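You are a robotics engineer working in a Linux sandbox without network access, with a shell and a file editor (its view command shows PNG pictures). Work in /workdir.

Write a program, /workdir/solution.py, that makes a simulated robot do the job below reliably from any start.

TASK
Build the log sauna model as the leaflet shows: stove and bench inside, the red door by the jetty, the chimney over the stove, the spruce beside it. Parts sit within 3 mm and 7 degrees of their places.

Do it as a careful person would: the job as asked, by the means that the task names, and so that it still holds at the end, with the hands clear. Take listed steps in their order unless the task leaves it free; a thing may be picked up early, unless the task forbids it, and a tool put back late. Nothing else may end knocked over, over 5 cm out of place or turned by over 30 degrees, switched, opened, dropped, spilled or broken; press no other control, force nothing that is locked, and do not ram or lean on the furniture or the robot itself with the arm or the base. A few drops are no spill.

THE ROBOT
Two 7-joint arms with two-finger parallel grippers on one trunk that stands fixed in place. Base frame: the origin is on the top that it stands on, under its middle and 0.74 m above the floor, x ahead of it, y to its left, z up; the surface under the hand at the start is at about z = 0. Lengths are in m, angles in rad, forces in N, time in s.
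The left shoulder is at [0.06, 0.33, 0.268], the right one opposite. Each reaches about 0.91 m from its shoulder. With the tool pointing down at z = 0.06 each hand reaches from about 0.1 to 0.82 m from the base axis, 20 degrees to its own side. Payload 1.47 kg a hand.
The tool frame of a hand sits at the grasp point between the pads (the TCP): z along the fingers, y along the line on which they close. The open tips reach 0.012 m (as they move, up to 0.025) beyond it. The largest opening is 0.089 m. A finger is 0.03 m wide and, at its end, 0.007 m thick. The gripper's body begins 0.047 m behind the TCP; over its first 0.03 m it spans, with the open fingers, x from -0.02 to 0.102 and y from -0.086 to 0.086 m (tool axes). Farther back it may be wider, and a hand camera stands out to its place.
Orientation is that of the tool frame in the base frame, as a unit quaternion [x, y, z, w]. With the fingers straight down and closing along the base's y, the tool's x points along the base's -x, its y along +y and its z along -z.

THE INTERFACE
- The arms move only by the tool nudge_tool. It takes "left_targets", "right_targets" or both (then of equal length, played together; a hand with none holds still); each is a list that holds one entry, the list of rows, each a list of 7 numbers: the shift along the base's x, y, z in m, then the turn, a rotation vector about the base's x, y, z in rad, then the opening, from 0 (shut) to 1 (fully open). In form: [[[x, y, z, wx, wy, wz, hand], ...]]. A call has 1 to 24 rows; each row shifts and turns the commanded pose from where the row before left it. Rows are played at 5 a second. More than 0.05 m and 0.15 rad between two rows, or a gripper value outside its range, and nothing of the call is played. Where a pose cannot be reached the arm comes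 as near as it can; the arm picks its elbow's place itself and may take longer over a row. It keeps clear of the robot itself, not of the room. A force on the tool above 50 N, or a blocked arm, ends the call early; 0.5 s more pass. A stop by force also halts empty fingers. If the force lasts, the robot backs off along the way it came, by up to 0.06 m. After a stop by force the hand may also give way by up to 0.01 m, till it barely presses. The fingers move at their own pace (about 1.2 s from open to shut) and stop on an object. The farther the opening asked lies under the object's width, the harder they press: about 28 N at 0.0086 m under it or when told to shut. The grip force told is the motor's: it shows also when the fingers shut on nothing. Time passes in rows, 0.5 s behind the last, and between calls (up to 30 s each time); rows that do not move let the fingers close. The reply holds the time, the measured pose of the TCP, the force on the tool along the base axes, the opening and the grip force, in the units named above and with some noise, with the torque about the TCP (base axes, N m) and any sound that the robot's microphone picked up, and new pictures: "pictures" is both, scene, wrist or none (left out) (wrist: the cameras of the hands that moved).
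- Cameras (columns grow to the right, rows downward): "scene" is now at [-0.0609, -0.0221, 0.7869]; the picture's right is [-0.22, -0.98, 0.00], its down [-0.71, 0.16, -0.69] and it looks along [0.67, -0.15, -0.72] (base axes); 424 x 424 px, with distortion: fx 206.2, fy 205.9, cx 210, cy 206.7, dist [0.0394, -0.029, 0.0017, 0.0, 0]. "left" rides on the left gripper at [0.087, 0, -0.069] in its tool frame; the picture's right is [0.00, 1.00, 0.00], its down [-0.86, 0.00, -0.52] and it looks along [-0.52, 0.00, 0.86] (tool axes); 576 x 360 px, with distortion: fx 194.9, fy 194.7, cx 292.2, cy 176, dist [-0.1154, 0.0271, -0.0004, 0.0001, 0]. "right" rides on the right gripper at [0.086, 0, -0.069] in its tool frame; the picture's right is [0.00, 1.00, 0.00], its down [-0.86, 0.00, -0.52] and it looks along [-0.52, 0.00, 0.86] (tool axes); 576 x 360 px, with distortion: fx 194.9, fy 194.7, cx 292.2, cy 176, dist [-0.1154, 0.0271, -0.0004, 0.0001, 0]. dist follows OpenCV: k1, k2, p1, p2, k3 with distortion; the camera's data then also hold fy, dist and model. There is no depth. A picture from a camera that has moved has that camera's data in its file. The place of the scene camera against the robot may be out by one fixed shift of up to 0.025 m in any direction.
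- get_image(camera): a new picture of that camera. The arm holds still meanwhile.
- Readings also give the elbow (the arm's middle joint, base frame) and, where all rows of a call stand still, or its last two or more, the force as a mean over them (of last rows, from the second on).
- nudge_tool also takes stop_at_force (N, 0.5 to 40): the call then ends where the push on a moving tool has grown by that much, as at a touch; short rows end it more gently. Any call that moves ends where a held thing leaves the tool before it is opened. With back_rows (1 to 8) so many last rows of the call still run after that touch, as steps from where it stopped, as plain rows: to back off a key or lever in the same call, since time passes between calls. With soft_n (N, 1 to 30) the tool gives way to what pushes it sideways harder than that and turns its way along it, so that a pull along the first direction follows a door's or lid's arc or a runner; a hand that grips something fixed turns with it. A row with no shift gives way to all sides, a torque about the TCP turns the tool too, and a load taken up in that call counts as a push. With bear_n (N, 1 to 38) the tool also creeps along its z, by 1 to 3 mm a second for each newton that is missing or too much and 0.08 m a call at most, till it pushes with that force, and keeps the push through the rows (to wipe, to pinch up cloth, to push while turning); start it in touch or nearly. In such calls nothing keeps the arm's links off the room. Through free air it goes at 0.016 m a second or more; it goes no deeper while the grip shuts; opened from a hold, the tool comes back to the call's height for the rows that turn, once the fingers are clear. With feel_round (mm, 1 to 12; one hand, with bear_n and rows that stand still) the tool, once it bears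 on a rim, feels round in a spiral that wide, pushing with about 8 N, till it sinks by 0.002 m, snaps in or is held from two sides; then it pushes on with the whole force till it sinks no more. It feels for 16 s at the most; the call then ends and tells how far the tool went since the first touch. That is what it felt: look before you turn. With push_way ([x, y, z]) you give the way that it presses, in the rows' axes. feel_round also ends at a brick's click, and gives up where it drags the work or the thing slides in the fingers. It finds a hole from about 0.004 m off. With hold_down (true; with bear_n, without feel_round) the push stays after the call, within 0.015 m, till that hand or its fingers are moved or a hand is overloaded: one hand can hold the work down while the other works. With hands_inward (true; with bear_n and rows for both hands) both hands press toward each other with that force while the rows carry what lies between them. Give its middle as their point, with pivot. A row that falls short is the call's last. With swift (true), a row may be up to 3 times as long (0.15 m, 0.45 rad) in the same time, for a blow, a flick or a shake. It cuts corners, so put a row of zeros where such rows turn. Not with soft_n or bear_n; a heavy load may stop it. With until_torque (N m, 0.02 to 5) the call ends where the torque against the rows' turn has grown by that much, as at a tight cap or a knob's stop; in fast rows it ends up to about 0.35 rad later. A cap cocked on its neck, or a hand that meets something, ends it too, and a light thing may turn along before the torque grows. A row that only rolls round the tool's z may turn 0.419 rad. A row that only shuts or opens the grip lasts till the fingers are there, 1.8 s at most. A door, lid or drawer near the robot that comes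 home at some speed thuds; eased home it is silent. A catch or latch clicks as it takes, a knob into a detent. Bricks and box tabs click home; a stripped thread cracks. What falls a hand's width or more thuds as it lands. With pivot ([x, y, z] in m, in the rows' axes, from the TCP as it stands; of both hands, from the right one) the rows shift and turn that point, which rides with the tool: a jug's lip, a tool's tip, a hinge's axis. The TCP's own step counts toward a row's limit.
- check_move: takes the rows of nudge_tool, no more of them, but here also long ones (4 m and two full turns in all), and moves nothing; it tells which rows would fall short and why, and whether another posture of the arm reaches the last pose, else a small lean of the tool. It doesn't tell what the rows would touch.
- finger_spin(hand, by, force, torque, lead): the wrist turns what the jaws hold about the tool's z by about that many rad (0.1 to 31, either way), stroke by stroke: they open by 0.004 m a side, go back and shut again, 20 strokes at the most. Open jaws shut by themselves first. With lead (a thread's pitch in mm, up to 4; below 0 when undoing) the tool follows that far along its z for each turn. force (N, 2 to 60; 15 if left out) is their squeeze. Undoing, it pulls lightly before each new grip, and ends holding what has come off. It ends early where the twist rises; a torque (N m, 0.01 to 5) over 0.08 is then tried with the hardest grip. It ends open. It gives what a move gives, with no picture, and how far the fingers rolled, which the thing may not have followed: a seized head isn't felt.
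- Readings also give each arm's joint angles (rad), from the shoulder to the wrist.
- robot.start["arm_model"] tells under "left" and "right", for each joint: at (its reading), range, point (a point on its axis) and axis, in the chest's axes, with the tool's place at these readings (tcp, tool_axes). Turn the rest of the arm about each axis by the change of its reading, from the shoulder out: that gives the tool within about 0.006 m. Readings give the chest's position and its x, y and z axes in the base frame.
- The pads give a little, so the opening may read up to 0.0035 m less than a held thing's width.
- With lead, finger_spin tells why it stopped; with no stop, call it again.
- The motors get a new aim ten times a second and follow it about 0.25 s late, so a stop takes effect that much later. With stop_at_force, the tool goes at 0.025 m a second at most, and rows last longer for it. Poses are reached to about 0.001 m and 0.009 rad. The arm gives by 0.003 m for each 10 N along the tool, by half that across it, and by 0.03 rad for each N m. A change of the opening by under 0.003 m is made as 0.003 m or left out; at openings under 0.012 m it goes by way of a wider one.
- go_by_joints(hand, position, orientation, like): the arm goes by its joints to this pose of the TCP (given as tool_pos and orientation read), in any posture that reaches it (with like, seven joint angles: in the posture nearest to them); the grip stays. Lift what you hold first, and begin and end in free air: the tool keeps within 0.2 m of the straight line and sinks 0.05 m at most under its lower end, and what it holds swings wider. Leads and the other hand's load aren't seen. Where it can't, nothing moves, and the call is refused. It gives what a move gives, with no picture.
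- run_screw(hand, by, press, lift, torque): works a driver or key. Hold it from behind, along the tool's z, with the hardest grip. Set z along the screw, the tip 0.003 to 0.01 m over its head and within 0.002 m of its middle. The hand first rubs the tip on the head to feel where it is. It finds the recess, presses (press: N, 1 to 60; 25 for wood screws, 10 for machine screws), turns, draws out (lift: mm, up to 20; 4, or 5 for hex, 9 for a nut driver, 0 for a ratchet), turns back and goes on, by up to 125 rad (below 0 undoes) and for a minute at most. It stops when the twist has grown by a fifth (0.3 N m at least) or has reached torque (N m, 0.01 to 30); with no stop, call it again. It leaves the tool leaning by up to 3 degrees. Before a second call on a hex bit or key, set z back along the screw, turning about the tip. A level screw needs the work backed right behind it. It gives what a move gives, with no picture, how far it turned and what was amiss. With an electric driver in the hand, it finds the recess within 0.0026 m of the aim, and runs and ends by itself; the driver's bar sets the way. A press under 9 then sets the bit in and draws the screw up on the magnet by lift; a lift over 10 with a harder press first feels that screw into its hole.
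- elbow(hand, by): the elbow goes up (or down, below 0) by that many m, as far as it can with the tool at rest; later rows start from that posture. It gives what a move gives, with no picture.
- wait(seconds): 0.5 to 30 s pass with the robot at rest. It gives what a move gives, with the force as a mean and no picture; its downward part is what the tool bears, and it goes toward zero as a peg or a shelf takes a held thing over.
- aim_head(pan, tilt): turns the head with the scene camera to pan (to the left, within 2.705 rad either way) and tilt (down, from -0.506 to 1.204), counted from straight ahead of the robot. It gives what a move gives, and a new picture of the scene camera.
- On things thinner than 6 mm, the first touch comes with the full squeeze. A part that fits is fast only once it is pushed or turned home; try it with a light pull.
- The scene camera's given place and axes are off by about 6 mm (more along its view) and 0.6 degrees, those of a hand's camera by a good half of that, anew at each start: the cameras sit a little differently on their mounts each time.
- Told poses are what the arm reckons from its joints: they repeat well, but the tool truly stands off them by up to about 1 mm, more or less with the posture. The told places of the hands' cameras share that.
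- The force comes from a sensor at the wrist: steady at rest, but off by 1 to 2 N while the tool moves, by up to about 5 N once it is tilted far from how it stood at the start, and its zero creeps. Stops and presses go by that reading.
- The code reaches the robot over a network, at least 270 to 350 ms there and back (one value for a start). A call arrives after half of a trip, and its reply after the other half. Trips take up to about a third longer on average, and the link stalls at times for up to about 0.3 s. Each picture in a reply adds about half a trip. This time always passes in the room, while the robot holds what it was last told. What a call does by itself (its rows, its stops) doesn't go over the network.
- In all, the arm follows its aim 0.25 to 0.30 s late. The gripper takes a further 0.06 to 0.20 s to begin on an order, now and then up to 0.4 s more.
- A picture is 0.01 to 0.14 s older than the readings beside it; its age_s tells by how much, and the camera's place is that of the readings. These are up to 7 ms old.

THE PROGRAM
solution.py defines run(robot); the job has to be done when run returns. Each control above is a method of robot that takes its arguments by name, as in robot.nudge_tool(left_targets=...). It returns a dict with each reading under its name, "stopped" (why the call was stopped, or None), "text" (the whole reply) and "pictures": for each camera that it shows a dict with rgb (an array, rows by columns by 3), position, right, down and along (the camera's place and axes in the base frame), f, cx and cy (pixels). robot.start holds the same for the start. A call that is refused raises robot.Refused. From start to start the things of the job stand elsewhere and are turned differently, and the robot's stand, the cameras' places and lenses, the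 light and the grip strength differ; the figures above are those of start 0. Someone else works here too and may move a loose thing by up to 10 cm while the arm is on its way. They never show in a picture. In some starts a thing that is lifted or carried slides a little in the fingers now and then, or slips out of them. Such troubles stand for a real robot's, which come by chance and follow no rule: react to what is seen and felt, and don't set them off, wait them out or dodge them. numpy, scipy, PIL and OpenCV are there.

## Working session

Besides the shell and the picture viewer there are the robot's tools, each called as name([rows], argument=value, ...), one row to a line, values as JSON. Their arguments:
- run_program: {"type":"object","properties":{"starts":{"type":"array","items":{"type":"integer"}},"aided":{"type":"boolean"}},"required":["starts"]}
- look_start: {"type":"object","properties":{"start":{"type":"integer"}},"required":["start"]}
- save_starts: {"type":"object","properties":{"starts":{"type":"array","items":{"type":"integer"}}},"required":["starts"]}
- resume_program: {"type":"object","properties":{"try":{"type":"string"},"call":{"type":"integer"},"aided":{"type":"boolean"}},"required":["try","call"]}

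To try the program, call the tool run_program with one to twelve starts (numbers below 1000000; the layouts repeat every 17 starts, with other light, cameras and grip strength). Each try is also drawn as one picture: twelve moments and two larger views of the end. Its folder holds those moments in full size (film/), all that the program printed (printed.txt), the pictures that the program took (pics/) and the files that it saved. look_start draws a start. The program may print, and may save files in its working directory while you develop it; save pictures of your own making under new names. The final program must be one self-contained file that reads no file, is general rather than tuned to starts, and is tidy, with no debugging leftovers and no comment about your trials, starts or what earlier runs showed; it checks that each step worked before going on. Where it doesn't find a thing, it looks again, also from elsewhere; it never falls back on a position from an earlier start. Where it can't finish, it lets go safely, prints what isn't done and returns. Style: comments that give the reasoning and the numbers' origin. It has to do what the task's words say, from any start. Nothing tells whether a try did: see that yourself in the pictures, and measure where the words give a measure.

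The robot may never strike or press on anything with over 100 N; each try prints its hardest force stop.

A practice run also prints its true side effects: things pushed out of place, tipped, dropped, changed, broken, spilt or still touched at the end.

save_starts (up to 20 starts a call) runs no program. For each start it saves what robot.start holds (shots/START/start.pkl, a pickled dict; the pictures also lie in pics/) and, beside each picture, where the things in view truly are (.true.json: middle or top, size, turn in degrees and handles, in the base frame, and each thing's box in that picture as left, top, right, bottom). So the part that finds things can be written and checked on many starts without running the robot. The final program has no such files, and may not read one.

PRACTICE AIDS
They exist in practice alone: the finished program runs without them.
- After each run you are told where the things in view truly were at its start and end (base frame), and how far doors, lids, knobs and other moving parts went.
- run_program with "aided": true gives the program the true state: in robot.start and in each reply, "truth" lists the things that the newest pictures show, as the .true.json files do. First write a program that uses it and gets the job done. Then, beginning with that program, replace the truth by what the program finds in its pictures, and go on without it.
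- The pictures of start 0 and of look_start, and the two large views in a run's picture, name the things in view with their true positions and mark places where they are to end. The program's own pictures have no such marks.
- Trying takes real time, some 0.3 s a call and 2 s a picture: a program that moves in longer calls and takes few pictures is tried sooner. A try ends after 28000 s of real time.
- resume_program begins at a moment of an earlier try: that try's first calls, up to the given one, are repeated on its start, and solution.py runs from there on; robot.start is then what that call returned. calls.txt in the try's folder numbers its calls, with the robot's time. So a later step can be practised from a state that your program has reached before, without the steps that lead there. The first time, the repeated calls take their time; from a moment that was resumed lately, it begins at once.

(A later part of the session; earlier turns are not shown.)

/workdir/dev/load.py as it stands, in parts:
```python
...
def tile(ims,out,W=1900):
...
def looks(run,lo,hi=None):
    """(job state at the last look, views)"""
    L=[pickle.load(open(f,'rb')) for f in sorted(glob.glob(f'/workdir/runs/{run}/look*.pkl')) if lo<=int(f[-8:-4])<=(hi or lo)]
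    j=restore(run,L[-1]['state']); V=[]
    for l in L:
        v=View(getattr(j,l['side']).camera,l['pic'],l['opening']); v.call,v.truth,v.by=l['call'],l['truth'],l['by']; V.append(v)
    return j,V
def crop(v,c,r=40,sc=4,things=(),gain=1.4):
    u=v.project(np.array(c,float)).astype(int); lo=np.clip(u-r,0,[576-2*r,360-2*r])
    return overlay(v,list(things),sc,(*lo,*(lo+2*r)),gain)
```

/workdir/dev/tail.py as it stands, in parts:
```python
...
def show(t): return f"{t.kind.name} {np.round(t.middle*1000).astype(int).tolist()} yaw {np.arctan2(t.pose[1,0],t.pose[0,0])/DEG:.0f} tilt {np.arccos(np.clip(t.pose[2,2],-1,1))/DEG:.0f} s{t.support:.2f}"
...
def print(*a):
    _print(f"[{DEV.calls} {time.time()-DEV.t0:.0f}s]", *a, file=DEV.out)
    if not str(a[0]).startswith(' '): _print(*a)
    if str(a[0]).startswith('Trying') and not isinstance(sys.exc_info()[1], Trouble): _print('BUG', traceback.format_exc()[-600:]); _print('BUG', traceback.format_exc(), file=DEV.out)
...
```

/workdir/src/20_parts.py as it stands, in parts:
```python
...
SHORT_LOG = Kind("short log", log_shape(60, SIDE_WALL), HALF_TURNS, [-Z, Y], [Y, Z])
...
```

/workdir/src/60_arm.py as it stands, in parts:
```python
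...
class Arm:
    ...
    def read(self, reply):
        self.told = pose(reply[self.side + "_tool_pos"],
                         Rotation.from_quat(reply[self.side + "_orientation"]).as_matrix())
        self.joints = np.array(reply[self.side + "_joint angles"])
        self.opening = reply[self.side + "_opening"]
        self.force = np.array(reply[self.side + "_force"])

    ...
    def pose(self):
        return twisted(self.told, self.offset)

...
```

```bash
cd /workdir && cat dev/t10.py dev/load.py | head -150; cat src/70_workshop.py
```

```text
exec(open('/workdir/dev/load.py').read())
KINDS={k.name:k for k in list(NAMES.values())+[LEAFLET,*TRAYS]}
def world(s):
    th,c=pickle.load(open(f'/workdir/dev/world{s}.pkl','rb'))
    table=Thing(Kind("table", Shape([Solid(c/MM,'white')]), [], [-Z]), np.eye(4))
    out=[]
    for n,p,su in th:
        t=Thing(KINDS[n],p); t.support=su; out.append(t)
    return table,out
if __name__=='__main__':
  for s in map(int,sys.argv[1:]):
    st,cams,vs,P=balanced(s); tb,th=world(s); y=P.middle[1]
    S=Search(vs,[tb]+[t for t in th if t.kind is not STOVE]); t0=time.time()
    f=S.find([STOVE],((0.29,0.76),(y-0.6,y+0.48)))
    tr=[(t['centre'],t['yaw'],t['tilt']) for t in st['truth'] if 'stove' in t['name']]
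    print(s,[(round(t.support,2),show(t)) for t in f],tr,round(time.time()-t0),flush=True)
    pickle.dump(([(t.kind.name,t.pose,getattr(t,'support',1)) for t in S.known if t is not tb],tb.shape.corners),open(f'/workdir/dev/world{s}.pkl','wb'))
import glob,pickle,time,sys,os
for _f in sorted(glob.glob('/workdir/src/*.py')): exec(compile(open(_f).read(),_f,'exec'))
np.set_printoptions(precision=3,suppress=True,linewidth=170)
def tile(ims,out,W=1900):
    rows=[];cur=[];x=0
    for im in ims:
        im=im[:,:W]
        if x+im.shape[1]>W: rows.append(cur);cur=[];x=0
        cur.append(im);x+=im.shape[1]
    rows.append(cur); o=[]; W=max(sum(i.shape[1] for i in r) for r in rows)
    for r in rows:
        h=max(i.shape[0] for i in r); a=np.zeros((h,W,3),'u1'); x=0
        for i in r: a[:i.shape[0],x:x+i.shape[1]]=i; x+=i.shape[1]
        o.append(a)
    cv2.imwrite(out,np.vstack(o))
STARTS=(17,18,19,20,22,23,24,26,28,29,32,33)
def data(s,run='010'):
    d=pickle.load(open(f'/workdir/runs/{run}_start{s}/snaps.pkl','rb'))
    cams={h:Camera(d['start']['pictures'][h]) for h in ('left','right')}
    vs=[]
    for x in d['snaps']:
        v=View(cams[x['hand']],x['pic'],x['r'][x['hand']+'_opening']); v.tag=x['tag']; v.hand=x['hand']; v.r=x['r']; vs.append(v)
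    return d['start'],cams,vs
def overlay(v,things,sc=2,roi=None,gain=1.2,only=None):
    if roi=='auto':
        uv=np.vstack([v.camera.project(apply(t.seen_from(v),t.shape.corners)) for t in (only or things)]); lo=np.clip(uv.min(0)-8,0,[560,340]).astype(int); hi=np.clip(uv.max(0)+8,lo+10,[575,359]).astype(int)
    elif roi is None: lo,hi=np.array([0,0]),np.array([576,360])
    else: lo,hi=np.array(roi[:2]),np.array(roi[2:])
    im=np.clip(v.rgb[...,::-1]*gain,0,255); im[~v.open_pixels,2]+=40
    im=cv2.resize(np.clip(im[lo[1]:hi[1],lo[0]:hi[0]],0,255).astype('u1'),None,fx=sc,fy=sc,interpolation=cv2.INTER_CUBIC)
    for t in things:
        i=visible_edges(v,t,things)
        for u in (v.camera.project(apply(t.seen_from(v),t.shape.edges.point[i]))-lo+.5)*sc-.5: cv2.circle(im,tuple(np.round(u*16).astype(int)),int(6+2*min(sc,4)),(255,255,0),-1,cv2.LINE_AA,4)
    return im
def tw(T): return twist_between(np.eye(4),T)*1000
NAMES={'sauna plinth':PLINTH,'door log':DOOR_LOG,'long log':LONG_LOG,'short log':SHORT_LOG,'model gable':GABLE,'model roof':ROOF,'model stove':STOVE,'model sauna bench':BENCH,'model chimney':CHIMNEY,'model spruce':SPRUCE}
def calibrated(s):
    st,cams,vs=data(s)
    t=[t for t in st['truth'] if 'plinth' in t['name']][0]
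    P=Thing(PLINTH,PLINTH.resting(-Z,*t['centre'][:2],t['yaw']*DEG,0)); f=f'/workdir/dev/cal{s}.pkl'
    if os.path.exists(f): P.pose,c=pickle.load(open(f,'rb'))
    else:
        c={}
        for h in ('left','right'):
            V=[v for v in vs if v.hand==h and length(v.pose[:3,3]-P.middle)<0.42]
            if not any(v.tag=='plinth' for v in V): continue
            refine({P:doubt(10,0.001,0.01,3)},V,camera=cams[h],reaches=(12,10,8,6,4))
            refine({P:doubt(10,0.001,0.01,3)},V,camera=cams[h],reaches=(4,3,3,2,2,1.5,1.5)); c[h]=cams[h].correction
        pickle.dump((P.pose,c),open(f,'wb'))
    for h in c: cams[h].correction=c[h]
    return st,cams,[v for v in vs if v.hand in c],P
def true_things(st):
    out=[]
    for t in st['truth']:
        if t.get('tilt') or 'plinth' in t['name']: continue
        k=NAMES[t['name']]; g=0.009 if t['foot_top_z'][0]>0.004 else 0
        out.append(Thing(k,k.resting(-Z,*t['centre'][:2],t['yaw']*DEG,g)))
    return out
def balanced(s):
    st,cams,vs,P=calibrated(s)
    for h in cams:
        hv=[v for v in vs if v.hand==h and v.tag=='high']
        if hv: cams[h].balance(hv[0] if h=='right' else hv[-1])
    return st,cams,vs,P
def show(t): return f"{t.kind.name} {np.round(t.middle*1000).astype(int).tolist()} yaw {np.arctan2(t.pose[1,0],t.pose[0,0])/DEG:.0f} tilt {np.arccos(np.clip(t.pose[2,2],-1,1))/DEG:.0f}"
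class _R: pass
def restore(run,state):
    r=_R(); r.start=pickle.load(open(f'/workdir/runs/{run}/start.pkl','rb')); j=Builder(r)
    kinds={k.name:k for k in globals().values() if isinstance(k,Kind)}
    def f(x):
        k=kinds.get(x['kind']) or Kind(x['kind'],Shape([Solid(x['corners']/MM,'white')]),[],[-Z])
        t=Thing(k,x['pose']); vars(t).update({a:b for a,b in x.items() if a not in('kind','corners')}); return t
    d=state if isinstance(state,dict) else pickle.load(open(f'/workdir/runs/{run}/state{state:04d}.pkl','rb'))
    j.plinth=d['plinth'] and f(d['plinth']); vars(j).update(d.get('flags',{}))
    for n in ('fixtures','loose','built','unseen'): setattr(j,n,[f(x) for x in d[n]])
    for a,x in zip(j.arms,d['arms']):
        vars(a).update({k:v for k,v in x.items() if k not in('load','correction','white')})
        a.load=x['load'] and f(x['load']); a.camera.correction,a.camera.white=x['correction'],x['white']
    return j
def looks(run,lo,hi=None):
    """(job state at the last look, views)"""
    L=[pickle.load(open(f,'rb')) for f in sorted(glob.glob(f'/workdir/runs/{run}/look*.pkl')) if lo<=int(f[-8:-4])<=(hi or lo)]
    j=restore(run,L[-1]['state']); V=[]
    for l in L:
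        v=View(getattr(j,l['side']).camera,l['pic'],l['opening']); v.call,v.truth,v.by=l['call'],l['truth'],l['by']; V.append(v)
    return j,V
def crop(v,c,r=40,sc=4,things=(),gain=1.4):
    u=v.project(np.array(c,float)).astype(int); lo=np.clip(u-r,0,[576-2*r,360-2*r])
    return overlay(v,list(things),sc,(*lo,*(lo+2*r)),gain)
# ---------------------------------------------------------------------------
# What lies where, and the looking that keeps this true
# ---------------------------------------------------------------------------

STEPS = building_steps()
KIT = [kind for kind, _ in STEPS]
LOGS = (DOOR_LOG, LONG_LOG)         # alike but for the red patch
MOVED_AT_MOST = 0.13                # someone may move a thing by 0.1 m
SURE_SUPPORT = 0.4                  # true poses get more than this in close pictures


def obstacle(solid):
    return Thing(Kind("obstacle", Shape([solid])), np.eye(4))


def redness(log, views):
    """From 1 where the pictures show a door's patch on the log to -1 where they show wood there."""
    door, votes = Thing(DOOR_LOG, log.pose), [0.0] * 5
    for view in views:
        patch = np.isin(painted(view, door), np.flatnonzero(door.shape.colours == "red")) & view.open_pixels
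        votes.extend((view.likeness("red") - view.likeness("wood"))[patch])
    return np.mean(votes)


class Workshop:
    def __init__(self, robot):
        self.arms = self.right, self.left = Arm(robot, "right"), Arm(robot, "left")
        self.plinth = None
        self.leaflet = None
        self.fixtures = []      # the table, the leaflet and the trays
        self.loose = []
        self.built = []         # these have .step, their number in STEPS, and .seat, their pose on the plinth
        self.unseen = []        # obstacles that stand for what has not been looked at
        self.sweeps = 0
        self.troubles = 0       # met in the present step; the more, the more choices are left to chance
        self.surveyed = self.stock_taken = False

    @property
    def things(self):
        return self.fixtures + [self.plinth] * (self.plinth is not None) + self.built + self.loose

    def relief(self, *without):
        return Relief([thing for thing in self.things + self.unseen if thing not in without], floor=-0.02)

    def search(self, views, *without):
        """A search in these pictures that knows all the other things that they may show."""
        return Search(views, [thing for thing in self.things if thing not in without and any(
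            length(thing.middle - view.pose[:3, 3]) < thing.shape.radius + 0.4 for view in views)])

    def go(self, arm, goal, like=None):
        """Take an arm to a pose, with the other one out of its way."""
        relief = self.relief()
        for other in self.arms:
            if other is not arm:
                other.park(relief)
        arm.travel(goal, relief, like)

    def look_down(self, arm, x, y, z, pitch):
        """A wide picture from about there, or from as near to it as the arm gets with ease."""
        way = np.array([x, y]) - arm.chain.shoulder[:2]
        nearer, higher = (grid.ravel() for grid in np.meshgrid(np.arange(6) * 0.04, (0, 0.04, 0.08)))
        spots = arm.chain.shoulder[:2] + np.outer(min(length(way), 0.68) - nearer, unit(way))
        tools = hand_pose(np.c_[spots, z + higher], np.arctan2(way[1], way[0]) / 2, pitch)
        arm.open_for_looking()
        self.go(arm, tools[np.argmin(posture_costs(arm.chain, tools, self.relief()) + (nearer + higher) / 0.015)])
        view = arm.look()
        if arm.camera.white is None:
            arm.camera.balance(view)
        return view

    def look_at(self, point, distance, earlier=(), arm=None):
        """A picture of a point from about that far beyond the fingers, from another side than the earlier ones."""
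        relief, choices = self.relief(), []
        yaw, lean, extra = (grid.ravel() for grid in np.meshgrid(np.arange(16) * np.pi / 8, (0, 0.3, 0.6, 0.9),
                                                                 (0, 0.03, 0.06, 0.1, 0.16, 0.25)))
        for viewer in [arm] if arm else self.arms:
            outward = unit((point - viewer.chain.shoulder) * [1, 1, 0])
            tools = (pose(point, turn(*np.outer(np.cross(outward, UP), lean))) @ hand_pose(np.zeros(3), yaw)
                     @ pose(np.outer(distance + extra, -Z) - 0.025 * X))
            eyes = (tools @ CAMERA_MOUNT)[:, :3, 3]
            costs = posture_costs(viewer.chain, tools, relief) + extra / 0.04 + viewer.reluctance
            costs += np.random.default_rng(self.troubles).uniform(0, self.troubles, len(costs))
            for view in earlier:
                costs += 6 * np.exp(-(length(unit(eyes - point) - unit(view.pose[:3, 3] - point)) / 0.5) ** 2)
            sight = np.linspace(eyes, point + 0.04 * unit(eyes - point), 30, axis=1)
            costs[relief.headroom(sight, 4) < 0] += 5
            outline = np.vstack([viewer.outline(), *hand_points(FULL_OPENING)])
            costs[relief.headroom(apply(tools, outline), 12) < 0.025] = np.inf
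            choices.append((costs.min(), viewer, tools[costs.argmin()]))
        cost, arm, tool = min(choices, key=lambda choice: choice[0])
        if np.isinf(cost):
            raise Trouble("no place to look from")
        if len(choices) > 1:
            self.calibrate(arm)
        arm.open_for_looking()
        self.go(arm, tool)
        return arm.look()

    def calibrate(self, arm):
        """Find how the camera sits on the hand, from pictures of the plinth taken from three sides and
        from afar. That the plinth lies flat on the table fixes the rest."""
        if arm.calibrated:
            return
        views = [self.look_down(arm, 0.52, self.plinth.middle[1] + 0.6 * arm.chain.shoulder[1], 0.33, 0.15)]
        for _ in range(3):
            views.append(self.look_at(self.plinth.middle, 0.13, views[1:], arm))
        model = self.model()
        for reaches in ((12, 10, 8, 6, 4), (4, 3, 3, 2, 2, 1.5, 1.5)):
            agreed = refine({model: doubt(10, 0.001, 0.01, 3)}, views, self.fixtures + self.loose, arm.camera, reaches)
        arm.calibrated = agreed[model] > 0.5
        if not arm.calibrated:
            arm.camera.correction = np.eye(4)
            self.find_plinth()
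            raise Trouble("the plinth was not where it had been seen")
        self.move_plinth(model.pose)

    def model(self):
        """The plinth with what is built on it, as one thing."""
        solids = [Solid(apply(part.seat, solid.corners) / MM, solid.colour)
                  for part in self.built for solid in part.shape.solids]
        return Thing(Kind("model", Shape(PLINTH.shape.solids + solids, 3 * MM)) if solids else PLINTH, self.plinth.pose)

    def move_plinth(self, place):
        self.plinth.pose = place
        for part in self.built:
            part.pose = place @ part.seat

    def find_plinth(self):
        kind, views = self.model().kind if self.built else PLINTH, []
        holding = [arm for arm in self.arms if arm.load]
        for y in (-0.15, -0.42, -0.7, 0.15, 0.45):
            arm = holding[0] if holding else self.right if y < 0 else self.left
            views.append(self.look_down(arm, 0.52, y, 0.33, 0.15))
            found = Search(views).find([kind], ((0.35, 0.7), (-0.8, 0.6)), 0.3) if len(views) > 1 else []
            if found:
                self.plinth = Thing(PLINTH, found[0].pose)
                return self.move_plinth(found[0].pose)
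        raise Trouble("the plinth is not to be seen")

    def sweep(self):
        """Overlapping pictures of the work area, each time from other places."""
        views, shift = [], (0.0, 0.06, -0.03, 0.03)[self.sweeps % 4]
        for k, y in enumerate(self.plinth.middle[1] + shift + np.arange(-0.5, 0.45, 0.115), self.sweeps):
            arm = self.right if y < 0.17 else self.left
            self.calibrate(arm)
            # In turn straight down on the far row, and back toward the leaflet's foot.
            views.append(self.look_down(arm, *((0.45, y, 0.19, 0.0) if k % 2 else (0.56, y, 0.21, 0.4))))
        self.sweeps += 1
        return views

    def survey(self):
        """Find the plinth, then the large things, then the parts."""
        # Till they have been seen: a leaflet anywhere in front of the robot, and parts all over the table.
        any_leaflet = obstacle(prism([(160, 0), (160, 265), (195, 265), (350, 0)], -750, 450, "white", axis=1))
        self.unseen = [any_leaflet, obstacle(box(300, 800, -1100, 900, 0, 90, "white"))]
        self.find_plinth()
        views, y = self.sweep(), self.plinth.middle[1]
        search = Search(views, [self.plinth] + self.built)
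        table = search.find_table(self.plinth.middle)
        leaflet = search.find([LEAFLET], ((0.15, 0.35), (y - 0.35, y + 0.25)))
        self.leaflet = leaflet[0] if leaflet else None
        trays = search.find([NARROW_TRAY], ((0.42, 0.65), (y, y + 0.45))) + search.find([WIDE_TRAY], ((0.42, 0.65), (y - 0.5, y)))
        self.fixtures, self.loose = [table] + leaflet + trays, []
        # Other things stand beyond the work area.
        self.unseen = [any_leaflet] * (not leaflet) + [obstacle(box(100, 850, y / MM + 560, 1000, 0, 150, "white"))]
        self.find_missing(views)
        self.surveyed, self.stock_taken = True, False

    def find_leaflet(self):
        middle = self.leaflet.middle
        views = [self.look_down(self.right, 0.47, middle[1] + aside, 0.22, 0.0) for aside in (0.15, -0.05)]
        found = self.search(views, self.leaflet).find([LEAFLET], around(middle, MOVED_AT_MOST))
        if not found:
            self.surveyed = False
            raise Trouble("the leaflet is not where it should be")
        self.leaflet.pose = found[0].pose

    def missing(self):
        """The kinds of the parts whose places are not known; all logs for the side walls count as long ones."""
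        kinds = [LONG_LOG if kind in LOGS else kind for kind in KIT]
        for part in self.loose + self.built + [arm.load for arm in self.arms if arm.load]:
            kinds.remove(LONG_LOG if part.kind in LOGS else part.kind)
        return kinds

    def find_missing(self, views):
        y = self.plinth.middle[1]
        search, area = self.search(views), ((0.27, 0.77), (y - 0.6, y + 0.5))
        # Large things first: a piece of a long log looks like a short one, and the roof's shadow like the stove.
        for group, least in (([ROOF], LEAST_SUPPORT), ([LONG_LOG], 0.5), ([LONG_LOG, GABLE, SHORT_LOG, BENCH], LEAST_SUPPORT),
                             ([SPRUCE], LEAST_SUPPORT), ([CHIMNEY], LEAST_SUPPORT), ([STOVE], LEAST_SUPPORT)):
            for part in search.find([kind for kind in self.missing() if kind in group], area, least):
                self.note(part, search.nearest_views(part))

    def tell_doors(self):
        """The reddest of the loose logs are the door's."""
        doors = KIT.count(DOOR_LOG) - sum(part.kind is DOOR_LOG for part in self.built)
        for log in sorted((part for part in self.loose if part.kind in LOGS), key=lambda log: -log.redness):
            log.kind = DOOR_LOG if doors > 0 and log.redness > -0.3 else LONG_LOG
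            doors -= log.kind is DOOR_LOG

    def steps_open(self):
        return [step for step in range(len(STEPS)) if all(part.step != step for part in self.built)]

    def seats_near(self, part):
        """The poses within 10 mm of a part in which it would fill a place on the plinth."""
        seats = [self.plinth.pose @ STEPS[step][1] @ part.kind.symmetries for step in self.steps_open() if KIT[step] is part.kind]
        middle = pose(part.shape.middle)
        return [seat for seat in itertools.chain(*seats) if np.less(gap(seat @ middle, part.pose @ middle), (0.01, 0.3)).all()]

    def confirm(self, part, views):
        """Fit a loose part to close pictures, and tell whether they bear it out."""
        before, seats = part.pose, self.seats_near(part)
        if seats:
            # Among its likes its colour tells nothing: 0.7 of its edges then count as SURE_SUPPORT does elsewhere.
            part.support = best_fit(part, [before, *seats], doubt(1, 0.5, 1, 2), views, self.things) - 0.3 * part.kind.clarity
        else:
            search = self.search(views, part)
            part.pose = shifted(before, -np.clip(search.afloat(part), -2 * MM, 2 * MM) * UP)
            part.support = search.support(part)
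        if part.support < SURE_SUPPORT * part.kind.clarity:
            part.pose = before
            return False
        if part.kind in LOGS:
            part.redness = redness(part, views)
            self.tell_doors()
        return True

    def examine(self, part, views=()):
        """Settle a doubtful part by close pictures from three sides. If it is not there, look round about."""
        views, middle = list(views), part.middle
        part.examined += 1
        while len(views) < 3:
            views.append(self.look_at(middle, 0.06 + 0.4 * part.shape.radius, views))
        self.confirm(part, views)
        self.loose.remove(part)
        least = (SURE_SUPPORT - 0.1) * part.kind.clarity
        found = self.search(views).find([part.kind], around(middle, 0.025), least)
        best = max([part, *found], key=lambda thing: thing.support)
        if best.support < least:
            return self.find_near(part.kind, middle, views)
        best.examined = part.examined
        self.note(best, views)

    def find_near(self, kind, point, views=()):
        """Look for a part that has been moved from that point, or has fallen there."""
        views = list(views)
        for _ in range(max(2, 3 - len(views))):
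            views.append(self.look_at(point, 0.15, views[-2:]))
        for part in self.search(views).find([kind], around(point, MOVED_AT_MOST), (SURE_SUPPORT - 0.15) * kind.clarity):
            self.note(part, views)
        self.stock_taken = False

    def note(self, part, views):
        self.loose.append(part)
        if part.kind in LOGS:
            part.redness = redness(part, views)
            self.tell_doors()

    def take_stock(self):
        """Look again, also from elsewhere, till every part is known beyond doubt."""
        for sweeps_left in (2, 1, 0):
            for _ in range(2):
                for part in [part for part in self.loose if part.support < GOOD_SUPPORT and not part.examined]:
                    self.examine(part)
            if not (self.missing() and sweeps_left):
                break
            self.find_missing(self.sweep())
        self.stock_taken = True
```

```bash
cd /workdir && cat > dev/t9.py <<'E'
__name__='x'; exec(open('/workdir/dev/t10.py').read())
j,V=looks('020_start46',429,446)
print([v.call for v in V])
part=[p for p in j.loose if p.kind is SHORT_LOG][0]
print(show(part))
for t in j.fixtures: print(show(t), t.pose[:3,3])
print([ (t['name'],t['centre'],t.get('yaw'),t.get('size')) for t in V[0].truth if 'tray' in t['name'] or 'short' in t['name']])
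ims=[crop(v,part.middle,85,3,j.fixtures[1:]+[part]) for v in V]
tile(ims,'v/a.png',1600)
E
OMP_NUM_THREADS=1 python3 dev/t9.py; grep -n "TRAY" src/20_parts.py
```

```text
[429, 439, 443]
short log [690, -689, 7] yaw 90 tilt 90
table [475, -297, 0] yaw 0 tilt 0 [0. 0. 0.]
leaflet [184, -712, 130] yaw -11 tilt 0 [ 0.265 -0.728 -0.   ]
narrow tray [523, -218, 4] yaw 178 tilt 0 [ 0.523 -0.218 -0.   ]
wide tray [497, -765, 4] yaw 180 tilt 0 [ 0.497 -0.765 -0.   ]
[('short log', [0.692, -0.691, 0.007], -89.0, [0.12, 0.014, 0.02]), ('short log', [0.649, -0.473, 0.041], 93.0, [0.12, 0.014, 0.02]), ('short log', [0.649, -0.473, 0.061], -87.0, [0.12, 0.014, 0.02]), ('short log', [0.525, -0.477, 0.041], -87.0, [0.12, 0.014, 0.02])]
12:TRAY_HEIGHT = 9 * MM
154:NARROW_TRAY = Kind("narrow tray", tray_shape(153, 97), HALF_TURNS[2:])
155:WIDE_TRAY = Kind("wide tray", tray_shape(148.5, 160), HALF_TURNS[2:])
156:TRAYS = (NARROW_TRAY, WIDE_TRAY)
```

View /workdir/v/a.png

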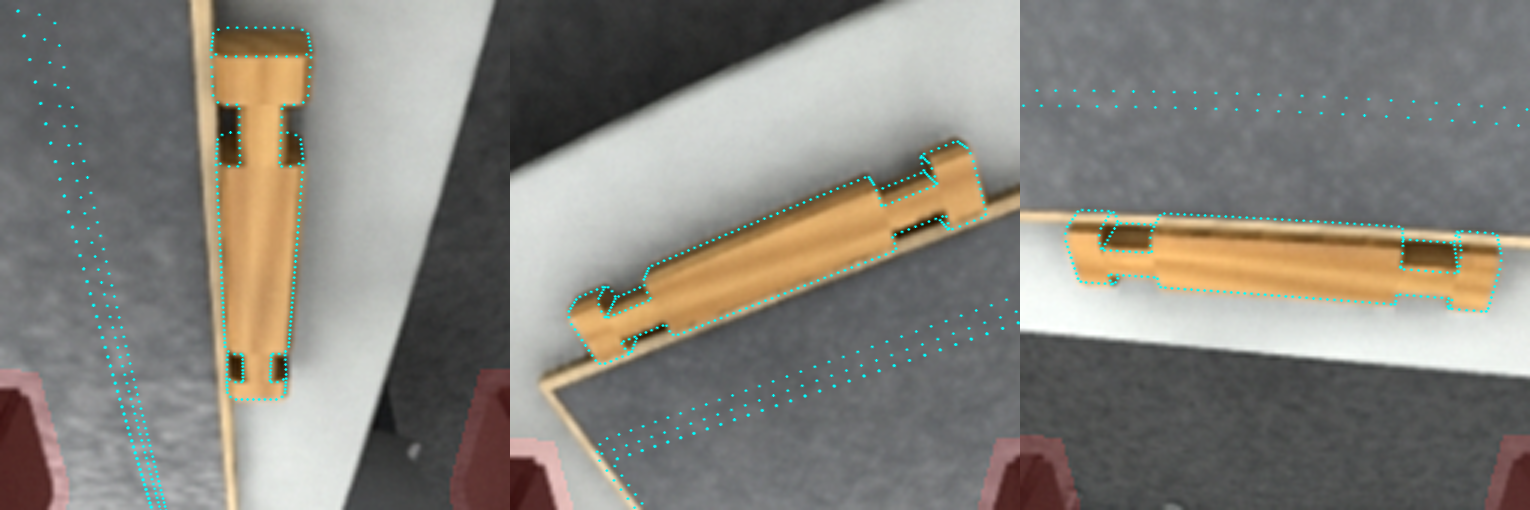

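```bash
cd /workdir && sed -n 135,160p src/20_parts.py; cat src/50_search.py
```

```text
        self.symmetries = pose(rotation=[turn()] + list(symmetries))
        self.downs = unit(np.array(downs, float))
        self.grip_axes = unit(np.array(grip_axes, float).reshape(-1, 3))
        self.is_part = len(grip_axes) > 0

    def resting(self, down, x, y, yaw, ground):
        """Pose(s) of the thing lying on that side with its middle over (x, y)."""
        lying = turn_onto(down, -UP)
        height = -((self.shape.corners - self.shape.middle) @ lying[2]).min()
        middle = np.stack(np.broadcast_arrays(x, y, ground + height), -1)
        return pose(middle, turn(z=yaw) @ lying) @ pose(-self.shape.middle)


X, Y, Z = np.eye(3)
HALF_TURNS = [turn(*np.pi * axis) for axis in (X, Y, Z)]
QUARTER_TURNS = [turn(z=k * np.pi / 2) for k in (1, 2, 3)]
ROUND_ABOUT = [np.array([np.cos(a), np.sin(a), 0]) for a in np.arange(8) * np.pi / 8]

PLINTH = Kind("plinth", plinth_shape())
NARROW_TRAY = Kind("narrow tray", tray_shape(153, 97), HALF_TURNS[2:])
WIDE_TRAY = Kind("wide tray", tray_shape(148.5, 160), HALF_TURNS[2:])
TRAYS = (NARROW_TRAY, WIDE_TRAY)
LEAFLET = Kind("leaflet", leaflet_shape())
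DOOR_LOG = Kind("door log", log_shape(80, END_WALL, door=True), HALF_TURNS, [-Z, Y], [Y, Z])
LONG_LOG = Kind("long log", log_shape(80, END_WALL), HALF_TURNS, [-Z, Y], [Y, Z])
SHORT_LOG = Kind("short log", log_shape(60, SIDE_WALL), HALF_TURNS, [-Z, Y], [Y, Z])
# ---------------------------------------------------------------------------
# Finding things: by colour first, then by edges
# ---------------------------------------------------------------------------

def painted(view, thing):
    """The number of the thing's solid that shows at each pixel (-1: none)."""
    place = thing.seen_from(view)
    numbers, depths = np.full(view.rgb.shape[:2], -1), np.full(view.rgb.shape[:2], np.inf)
    for number, solid in enumerate(thing.shape.solids):
        corners = apply(place, solid.corners)
        # The lens bends long edges, so the window is taken round points along them.
        pixels = view.camera.project(np.linspace(corners[:, None], corners[None], 5).reshape(-1, 3))
        (u0, v0), (u1, v1) = np.maximum([pixels.min(0) - 2, pixels.max(0) + 3], 0).astype(int)
        window = np.s_[v0:v1, u0:u1]
        planes = solid.planes @ inverse(place)
        rate = view.camera.rays[window] @ planes[:, :3].T + 1e-12
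        enter = np.where(rate < 0, -planes[:, 3] / rate, 0).max(2)
        hit = (enter < np.where(rate > 0, -planes[:, 3] / rate, np.inf).min(2)) & (enter < depths[window])
        numbers[window][hit], depths[window][hit] = number, enter[hit]
    return numbers


def coloured(view, thing):
    """The pixels within the thing's outline, and how like its colour there each of them is."""
    numbers = painted(view, thing)
    likeness = np.zeros(numbers.shape)
    for colour in set(thing.shape.colours):
        where = np.isin(numbers, np.flatnonzero(thing.shape.colours == colour))
        likeness[where] = view.likeness(colour)[where]
    return numbers >= 0, likeness


def grown(mask, pixels):
    return cv2.dilate(mask.astype(np.uint8), None, iterations=pixels) > 0


def ends_first(distances):
    """Weights by the distance from a thing's middle: ends and corners tell most of its place and length."""
    return 0.15 + (distances / distances.max(initial=1e-9)) ** 8


@functools.cache
def probes(kind, side):
    """For a thing on that side: points of it by colour, its main colour, and points round it."""
    def sample(points, count):
        odds = ends_first(length(points - shape.middle))
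        return random.choice(points, count, p=odds / odds.sum())

    if kind is LEAFLET:
        return leaflet_marks(), "print", leaflet_marks()["white"]
    shape, down, lying = kind.shape, kind.downs[side], kind.resting(kind.downs[side], 0, 0, 0, 0)
    random, steps = np.random.default_rng(0), np.linspace(-1, 1, 90) * (1.1 * shape.radius + 10 * MM)
    level = apply(inverse(lying), [(x, y, apply(lying, shape.middle)[2]) for x in steps for y in steps])
    enter, leave = shape.crossings(level, np.tile(down, (len(level), 1)))
    hit = (enter < leave).any(1)
    # Points inside a part show its colour from every side. The flat things are probed on top.
    solid = (leave - enter).argmax(1) if kind.is_part else np.where(enter < leave, enter, np.inf).argmin(1)
    enter, leave, colours = enter[hit, solid[hit]], leave[hit, solid[hit]], shape.colours[solid[hit]]
    points = level[hit] + np.outer(enter + (leave - enter) * random.uniform(0.2, 0.9, len(enter)) * kind.is_part, down)
    names, counts = np.unique(colours, return_counts=True)
    # Small patches get more than their share: they tell the thing's front from its back.
    shares, count = np.sqrt(counts) / np.sqrt(counts).sum(), 30 + round(shape.radius / (2 * MM))
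    own = {name: sample(points[colours == name], round(count * share))
           for name, share in zip(names, shares) if share > 0.15}
    if kind is STOVE:
        # Its top is as grey as the trays' felt: the four bright stones tell more of it.
        own["stone"] = np.repeat([solid.corners.mean(0) for solid in shape.solids[1:]], 8, axis=0)
    away = cv2.distanceTransform(1 - hit.reshape(90, 90).astype(np.uint8), cv2.DIST_L2, 3).ravel() * np.diff(steps)[0]
    ring = sample(level[np.abs(away - 6 * MM - 0.04 * shape.radius) < 2 * MM + 0.02 * shape.radius], count)
    beside = length(ring[:, None] - level[hit]).argmin(1)
    return own, names[counts.argmax()], ring + np.outer((enter + leave)[beside] / 2, down)


def grid_pitch(kind):
    return 3 * MM + kind.shape.radius / 40


def around(point, reach):
    return (point[0] - reach, point[0] + reach), (point[1] - reach, point[1] + reach)


LEAST_SUPPORT, GOOD_SUPPORT = 0.1, 0.55


class Search:
    """Looks for things in some pictures. Pixels that known things account for are left out."""

    def __init__(self, views, known=()):
        self.views, self.known, self.relief = views, [], Relief([])
        self.free = {view: view.open_pixels.copy() for view in views}
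        for thing in known:
            self.add(thing)

    def add(self, thing):
        self.known.append(thing)
        self.relief.add(thing)
        for view in self.views if thing.kind not in TRAYS else ():
            if thing.kind.name == "table":
                outline = painted(view, thing) < 0
            else:
                outline, likeness = coloured(view, thing)
                self.free[view] &= ~grown(likeness > 0.2, 1) | (thing.kind is LEAFLET)
            # Shadows, the floor beyond the table and some of the leaflet's print are as dark as the stove.
            self.free[view] &= ~(grown(outline, 5) & (view.likeness("slate") + view.likeness("iron") > 0.2))

    def share(self, points, colour):
        """How like the colour each set of points looks. Near pictures count most, and
        what no picture shows counts as a third."""
        points = points.astype(np.float32)
        some = points[:, ::max(1, points.shape[1] // 2)]
        nearness = np.array([view.read(view.open_pixels, view.project(some)).any(1)
                             / length(some[:, 0] - view.pose[:3, 3]) ** 3 for view in self.views])
        nearness /= nearness.max(0) + 1e-9
        total, weight = np.full(len(points), 0.03), np.full(len(points), 0.1)
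        for view, near in zip(self.views, nearness):
            chosen = np.flatnonzero(near > 0.25)
            pixels = view.project(points[chosen])
            free = view.read(self.free[view], pixels)
            total[chosen] += near[chosen] * np.where(free, view.read(view.likeness(colour), pixels), 0.1).mean(1)
            weight[chosen] += near[chosen] * np.where(free, 1, 0.3).mean(1)
        return total / weight

    def colour_match(self, kind, side, places, thinned=1):
        own, main, around = probes(kind, side)
        match = sum(len(points) * self.share(apply(places, points[::thinned]), colour)
                    for colour, points in own.items()) / sum(map(len, own.values()))
        return match - 0.7 * self.share(apply(places, around[::thinned]), main)

    def grid(self, kind, side, area):
        """Of the poses on that side all over the area, those that fit the colours best at a first glance."""
        shape, down, pitch = kind.shape, kind.downs[side], grid_pitch(kind)
        x, y = (grid.ravel() for grid in np.meshgrid(*(np.arange(low, high, pitch) for low, high in area)))
        ground = self.relief.under(np.c_[x, y]) * kind.is_part
        if kind.is_part:
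            own, main, _ = probes(kind, side)
            # The stove's middle is hidden by its stones, so a compact part is tried at a few points.
            points = own[main][:6] if shape.radius < 0.025 else shape.middle[None]
            shares = self.share(apply(kind.resting(down, x, y, 0, ground), points), main)
            likely = np.argsort(-shares)[:np.clip((shares > 0.6 * shares.max()).sum(), 100, 2000)]
            x, y, ground = x[likely], y[likely], ground[likely]
        alike = np.isclose(kind.symmetries[:, :3, :3] @ down @ down, 1).sum()
        yaws = np.arange(0, 2 * np.pi / alike, 1.5 * pitch / shape.radius)
        places = kind.resting(down, x[:, None], y[:, None], yaws, ground[:, None]).reshape(-1, 4, 4)
        matches = [self.colour_match(kind, side, some, 4) for some in np.array_split(places, len(places) // 20000 + 1)]
        return places[np.argsort(-np.concatenate(matches))[:3000]]

    def guesses(self, kind, side, area, count):
        """So many different poses on that side that fit the pictures well, each bettered by random steps."""
        def match(places):
            # In a small area there is time to weigh the edges as well.
            colours = self.colour_match(kind, side, places)
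            return colours if np.ptp(area[0]) > 0.06 else colours / 2 + edge_match(
                Thing(kind, places[0]), places, self.nearest_views(Thing(kind, places[0]), 4))

        places = self.grid(kind, side, area)
        middle, random = pose(kind.shape.middle), np.random.default_rng(0)
        places = places[np.argsort(-match(places))] @ middle
        spread = grid_pitch(kind) * np.array([0.5, 0.5, 0, 0, 0, 1 / kind.shape.radius])
        for _ in range(count):
            best = places[0]
            for scale in (2.5, 1.5, 0.8, 0.4):
                tries = twisted(best, np.r_[[np.zeros(6)], random.normal(size=(100, 6)) * spread * scale])
                matches = match(tries @ inverse(middle))
                best = tries[matches.argmax()]
            yield matches.max(), best @ inverse(middle)
            others = inverse(places[0]) @ places
            aside = length(others[:, :3, 3] / np.minimum(kind.shape.high - kind.shape.low, 0.1)) > 0.7
            turned = np.abs(np.diagonal(others, axis1=1, axis2=2)).min(1) < np.cos(20 * DEG)
            places = places[aside | turned]
            if not len(places):
                break

    def variants(self, kind, place):
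        """Poses that colours hardly tell from this one: end for end, and leaning on what lies under it."""
        places, middle = [place], pose(kind.shape.middle)
        if kind.is_part and len(kind.symmetries) != 4:
            places.append(twisted(place @ middle, [0, 0, 0, 0, 0, np.pi]) @ inverse(middle))
        if kind.is_part and np.ptp(self.relief.under(apply(place, kind.shape.corners))) > 3 * MM:
            for flat, pivot in itertools.product(list(places), (X, -X, Y, -Y)):
                leaning = self.relief.let_down(kind.shape, flat, 0.1 * kind.shape.radius * pivot)
                if min(gap(leaning, other)[1] for other in places) > 2 * DEG:
                    places.append(leaning)
        return places

    def nearest_views(self, thing, count=5):
        points = apply(thing.pose, thing.shape.edges.point[::20])
        worth = np.array([(view.read(view.open_pixels, view.project(points)) / length(points - view.pose[:3, 3]) ** 2).sum()
                          for view in self.views])
        return [self.views[k] for k in np.argsort(-worth)[:count] if worth[k] > 0.15 * worth.max()]

    def colour_support(self, thing, in_front):
        """How well its colours fill the thing's outline, less a part of how much they spill over it.
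        Pixels of known things count as far as it is sure to be in front of them (0 to 1)."""
        sums = np.zeros((2, 2))
        for view in self.nearest_views(thing):
            (outline, likeness), free = coloured(view, thing), self.free[view]
            zones = ((outline & view.open_pixels, np.where(free, likeness, 0.3 + in_front * (likeness - 0.3))),
                     (free & grown(outline, 3) & ~grown(outline, 1), view.likeness(probes(thing.kind, 0)[1])))
            for k, (zone, values) in enumerate(zones):
                weights = ends_first(length(np.argwhere(zone)[:, ::-1] - view.project(thing.middle)))
                sums[k] += weights @ values[zone], weights.sum()
        inside, outside = sums[:, 0] / (sums[:, 1] + 1e-9)
        return inside - 0.6 * outside

    def afloat(self, part):
        """How far a part is above what it should rest on (below 0: sunk into it), with 1.5 mm of doubt sideways."""
        points = apply(part.pose, part.shape.skin(4 * MM))
        grounds = np.array([self.relief.under(points + (*aside, 0)) for aside in circle(1.5 * MM * np.sqrt(2), 4)])
        least, most = (np.percentile(points[:, 2] - ground, 1) for ground in (grounds.max(0), grounds.min(0)))
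        return np.clip(0, least, most)

    def support(self, thing):
        """Fit the thing to the edges, and tell how well edges and colours then speak for it (up to 1)."""
        doubts = {thing: doubt(5, 1, 0.3, 5) if thing.kind.is_part else doubt(8, 0.001, 0.001, 3)}
        reaches = (9, 7, 5, 4, 3, 2, 1.5, 1.5)[0 if thing.shape.radius > 0.1 else 2:]
        edges = refine(doubts, self.nearest_views(thing), self.known, reaches=reaches)[thing]
        if thing.kind.is_part:
            edges /= 1 + (self.afloat(thing) / (4 * MM)) ** 4
        # On the cabin wood lies on wood. There the edges decide: a log that is not there has up to 0.67 of them.
        on_plinth = any(other.kind is PLINTH and thing.lies_on(other) for other in self.known)
        return edges * self.colour_support(thing, on_plinth * np.clip((edges - 0.65) / 0.1, 0, 1)) if edges > 0.15 else 0.0

    def candidates(self, kind, area, tries):
        """Things fitted to the edges from the best guesses on each side, with their support."""
        guesses = [guess for side in range(len(kind.downs)) for guess in self.guesses(kind, side, area, tries)]
        least = max(match for match, _ in guesses) - 0.35
        things = [Thing(kind, variant) for match, place in guesses if match >= least
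                  for variant in self.variants(kind, place)]
        return {thing: self.support(thing) for thing in things}

    def bettered(self, thing, support):
        """The best of a doubtful fit and of fits begun near it, on all sides, with its support."""
        supports, random = {thing: support}, np.random.default_rng(0)
        if support < GOOD_SUPPORT and thing.shape.radius < 0.1:
            supports |= self.candidates(thing.kind, around(thing.middle, 10 * MM), 3 if len(thing.kind.downs) < 4 else 1)
        middle, size = pose(thing.shape.middle), thing.shape.high - thing.shape.low
        for _ in range(int(support < GOOD_SUPPORT) + int(support < 0.7)):
            best = max(supports, key=supports.get)
            shifts = random.normal(size=(4, 3)) * (MM + np.minimum(size / 15, 8 * MM)) @ best.pose[:3, :3].T * [1, 1, 0]
            turns = np.outer(random.normal(size=4), UP) * 6 * MM / thing.shape.radius
            places = twisted(best.pose @ middle, np.c_[shifts, turns]) @ inverse(middle)
            if thing.kind.is_part:
                places[::2] = [self.relief.let_down(thing.shape, place, 0) for place in places[::2]]
            supports |= {other: self.support(other) for other in (Thing(thing.kind, place) for place in places)}
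        return max(supports.items(), key=lambda item: item[1])

    def find(self, wanted, area, least=LEAST_SUPPORT):
        """Things of the kinds that are listed, within the area ((x from, to), (y from, to)). The best
        supported one is taken first, since a part of a log or a gable looks much like another part."""
        found, wanted = [], list(wanted)
        for _ in range(len(wanted)):
            # Each round sees more clearly, with more of the pictures accounted for.
            supports = {}
            for kind in dict.fromkeys(wanted):
                supports |= self.candidates(kind, area, wanted.count(kind) + 3)
            ranked = sorted(supports.items(), key=lambda item: -item[1])
            good = [item for item in ranked if item[1] > GOOD_SUPPORT]
            if not good:
                good = [max((self.bettered(*item) for item in ranked[:2]), key=lambda item: item[1])]
            if good[0][1] < least:
                break
            for thing, support in good:
                if thing.kind in wanted and all(other.shape.depths(apply(inverse(other.pose), thing.middle)).min() > 5 * MM
                                                for other in found):
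                    thing, thing.support = self.bettered(thing, support) if support > GOOD_SUPPORT else (thing, support)
                    found.append(thing)
                    wanted.remove(thing.kind)
                    self.add(thing)
            if not wanted:
                break
        return found

    def find_table(self, middle):
        """The table's top: the hull of the large white patches at its level that reach into the work area."""
        x, y = np.meshgrid(np.arange(-0.35, 0.5, 0.004) + middle[0], np.arange(-0.9, 0.9, 0.004) + middle[1])
        points = np.dstack([x, y, 0 * x]).reshape(-1, 3)
        # Pale chairs beside the table get up to 0.7.
        white = (self.share(points[:, None], "white") > 0.8).reshape(x.shape).astype(np.uint8)
        _, patches, stats, _ = cv2.connectedComponentsWithStats(cv2.morphologyEx(white, cv2.MORPH_OPEN, np.ones((4, 4))))
        within = np.isin(patches, patches[(np.abs(x - 0.52) < 0.2) & (np.abs(y - middle[1]) < 0.55)])
        top = points[((patches > 0) & within & (stats[patches, cv2.CC_STAT_AREA] > 200)).ravel(), :2] / MM
        outline = cv2.approxPolyDP(cv2.convexHull(top.astype(np.float32)), 4, True)[:, 0]
        table = Thing(Kind("table", Shape([prism(outline, -1, 0, "white", axis=2)])), np.eye(4))
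        self.add(table)
        return table
```

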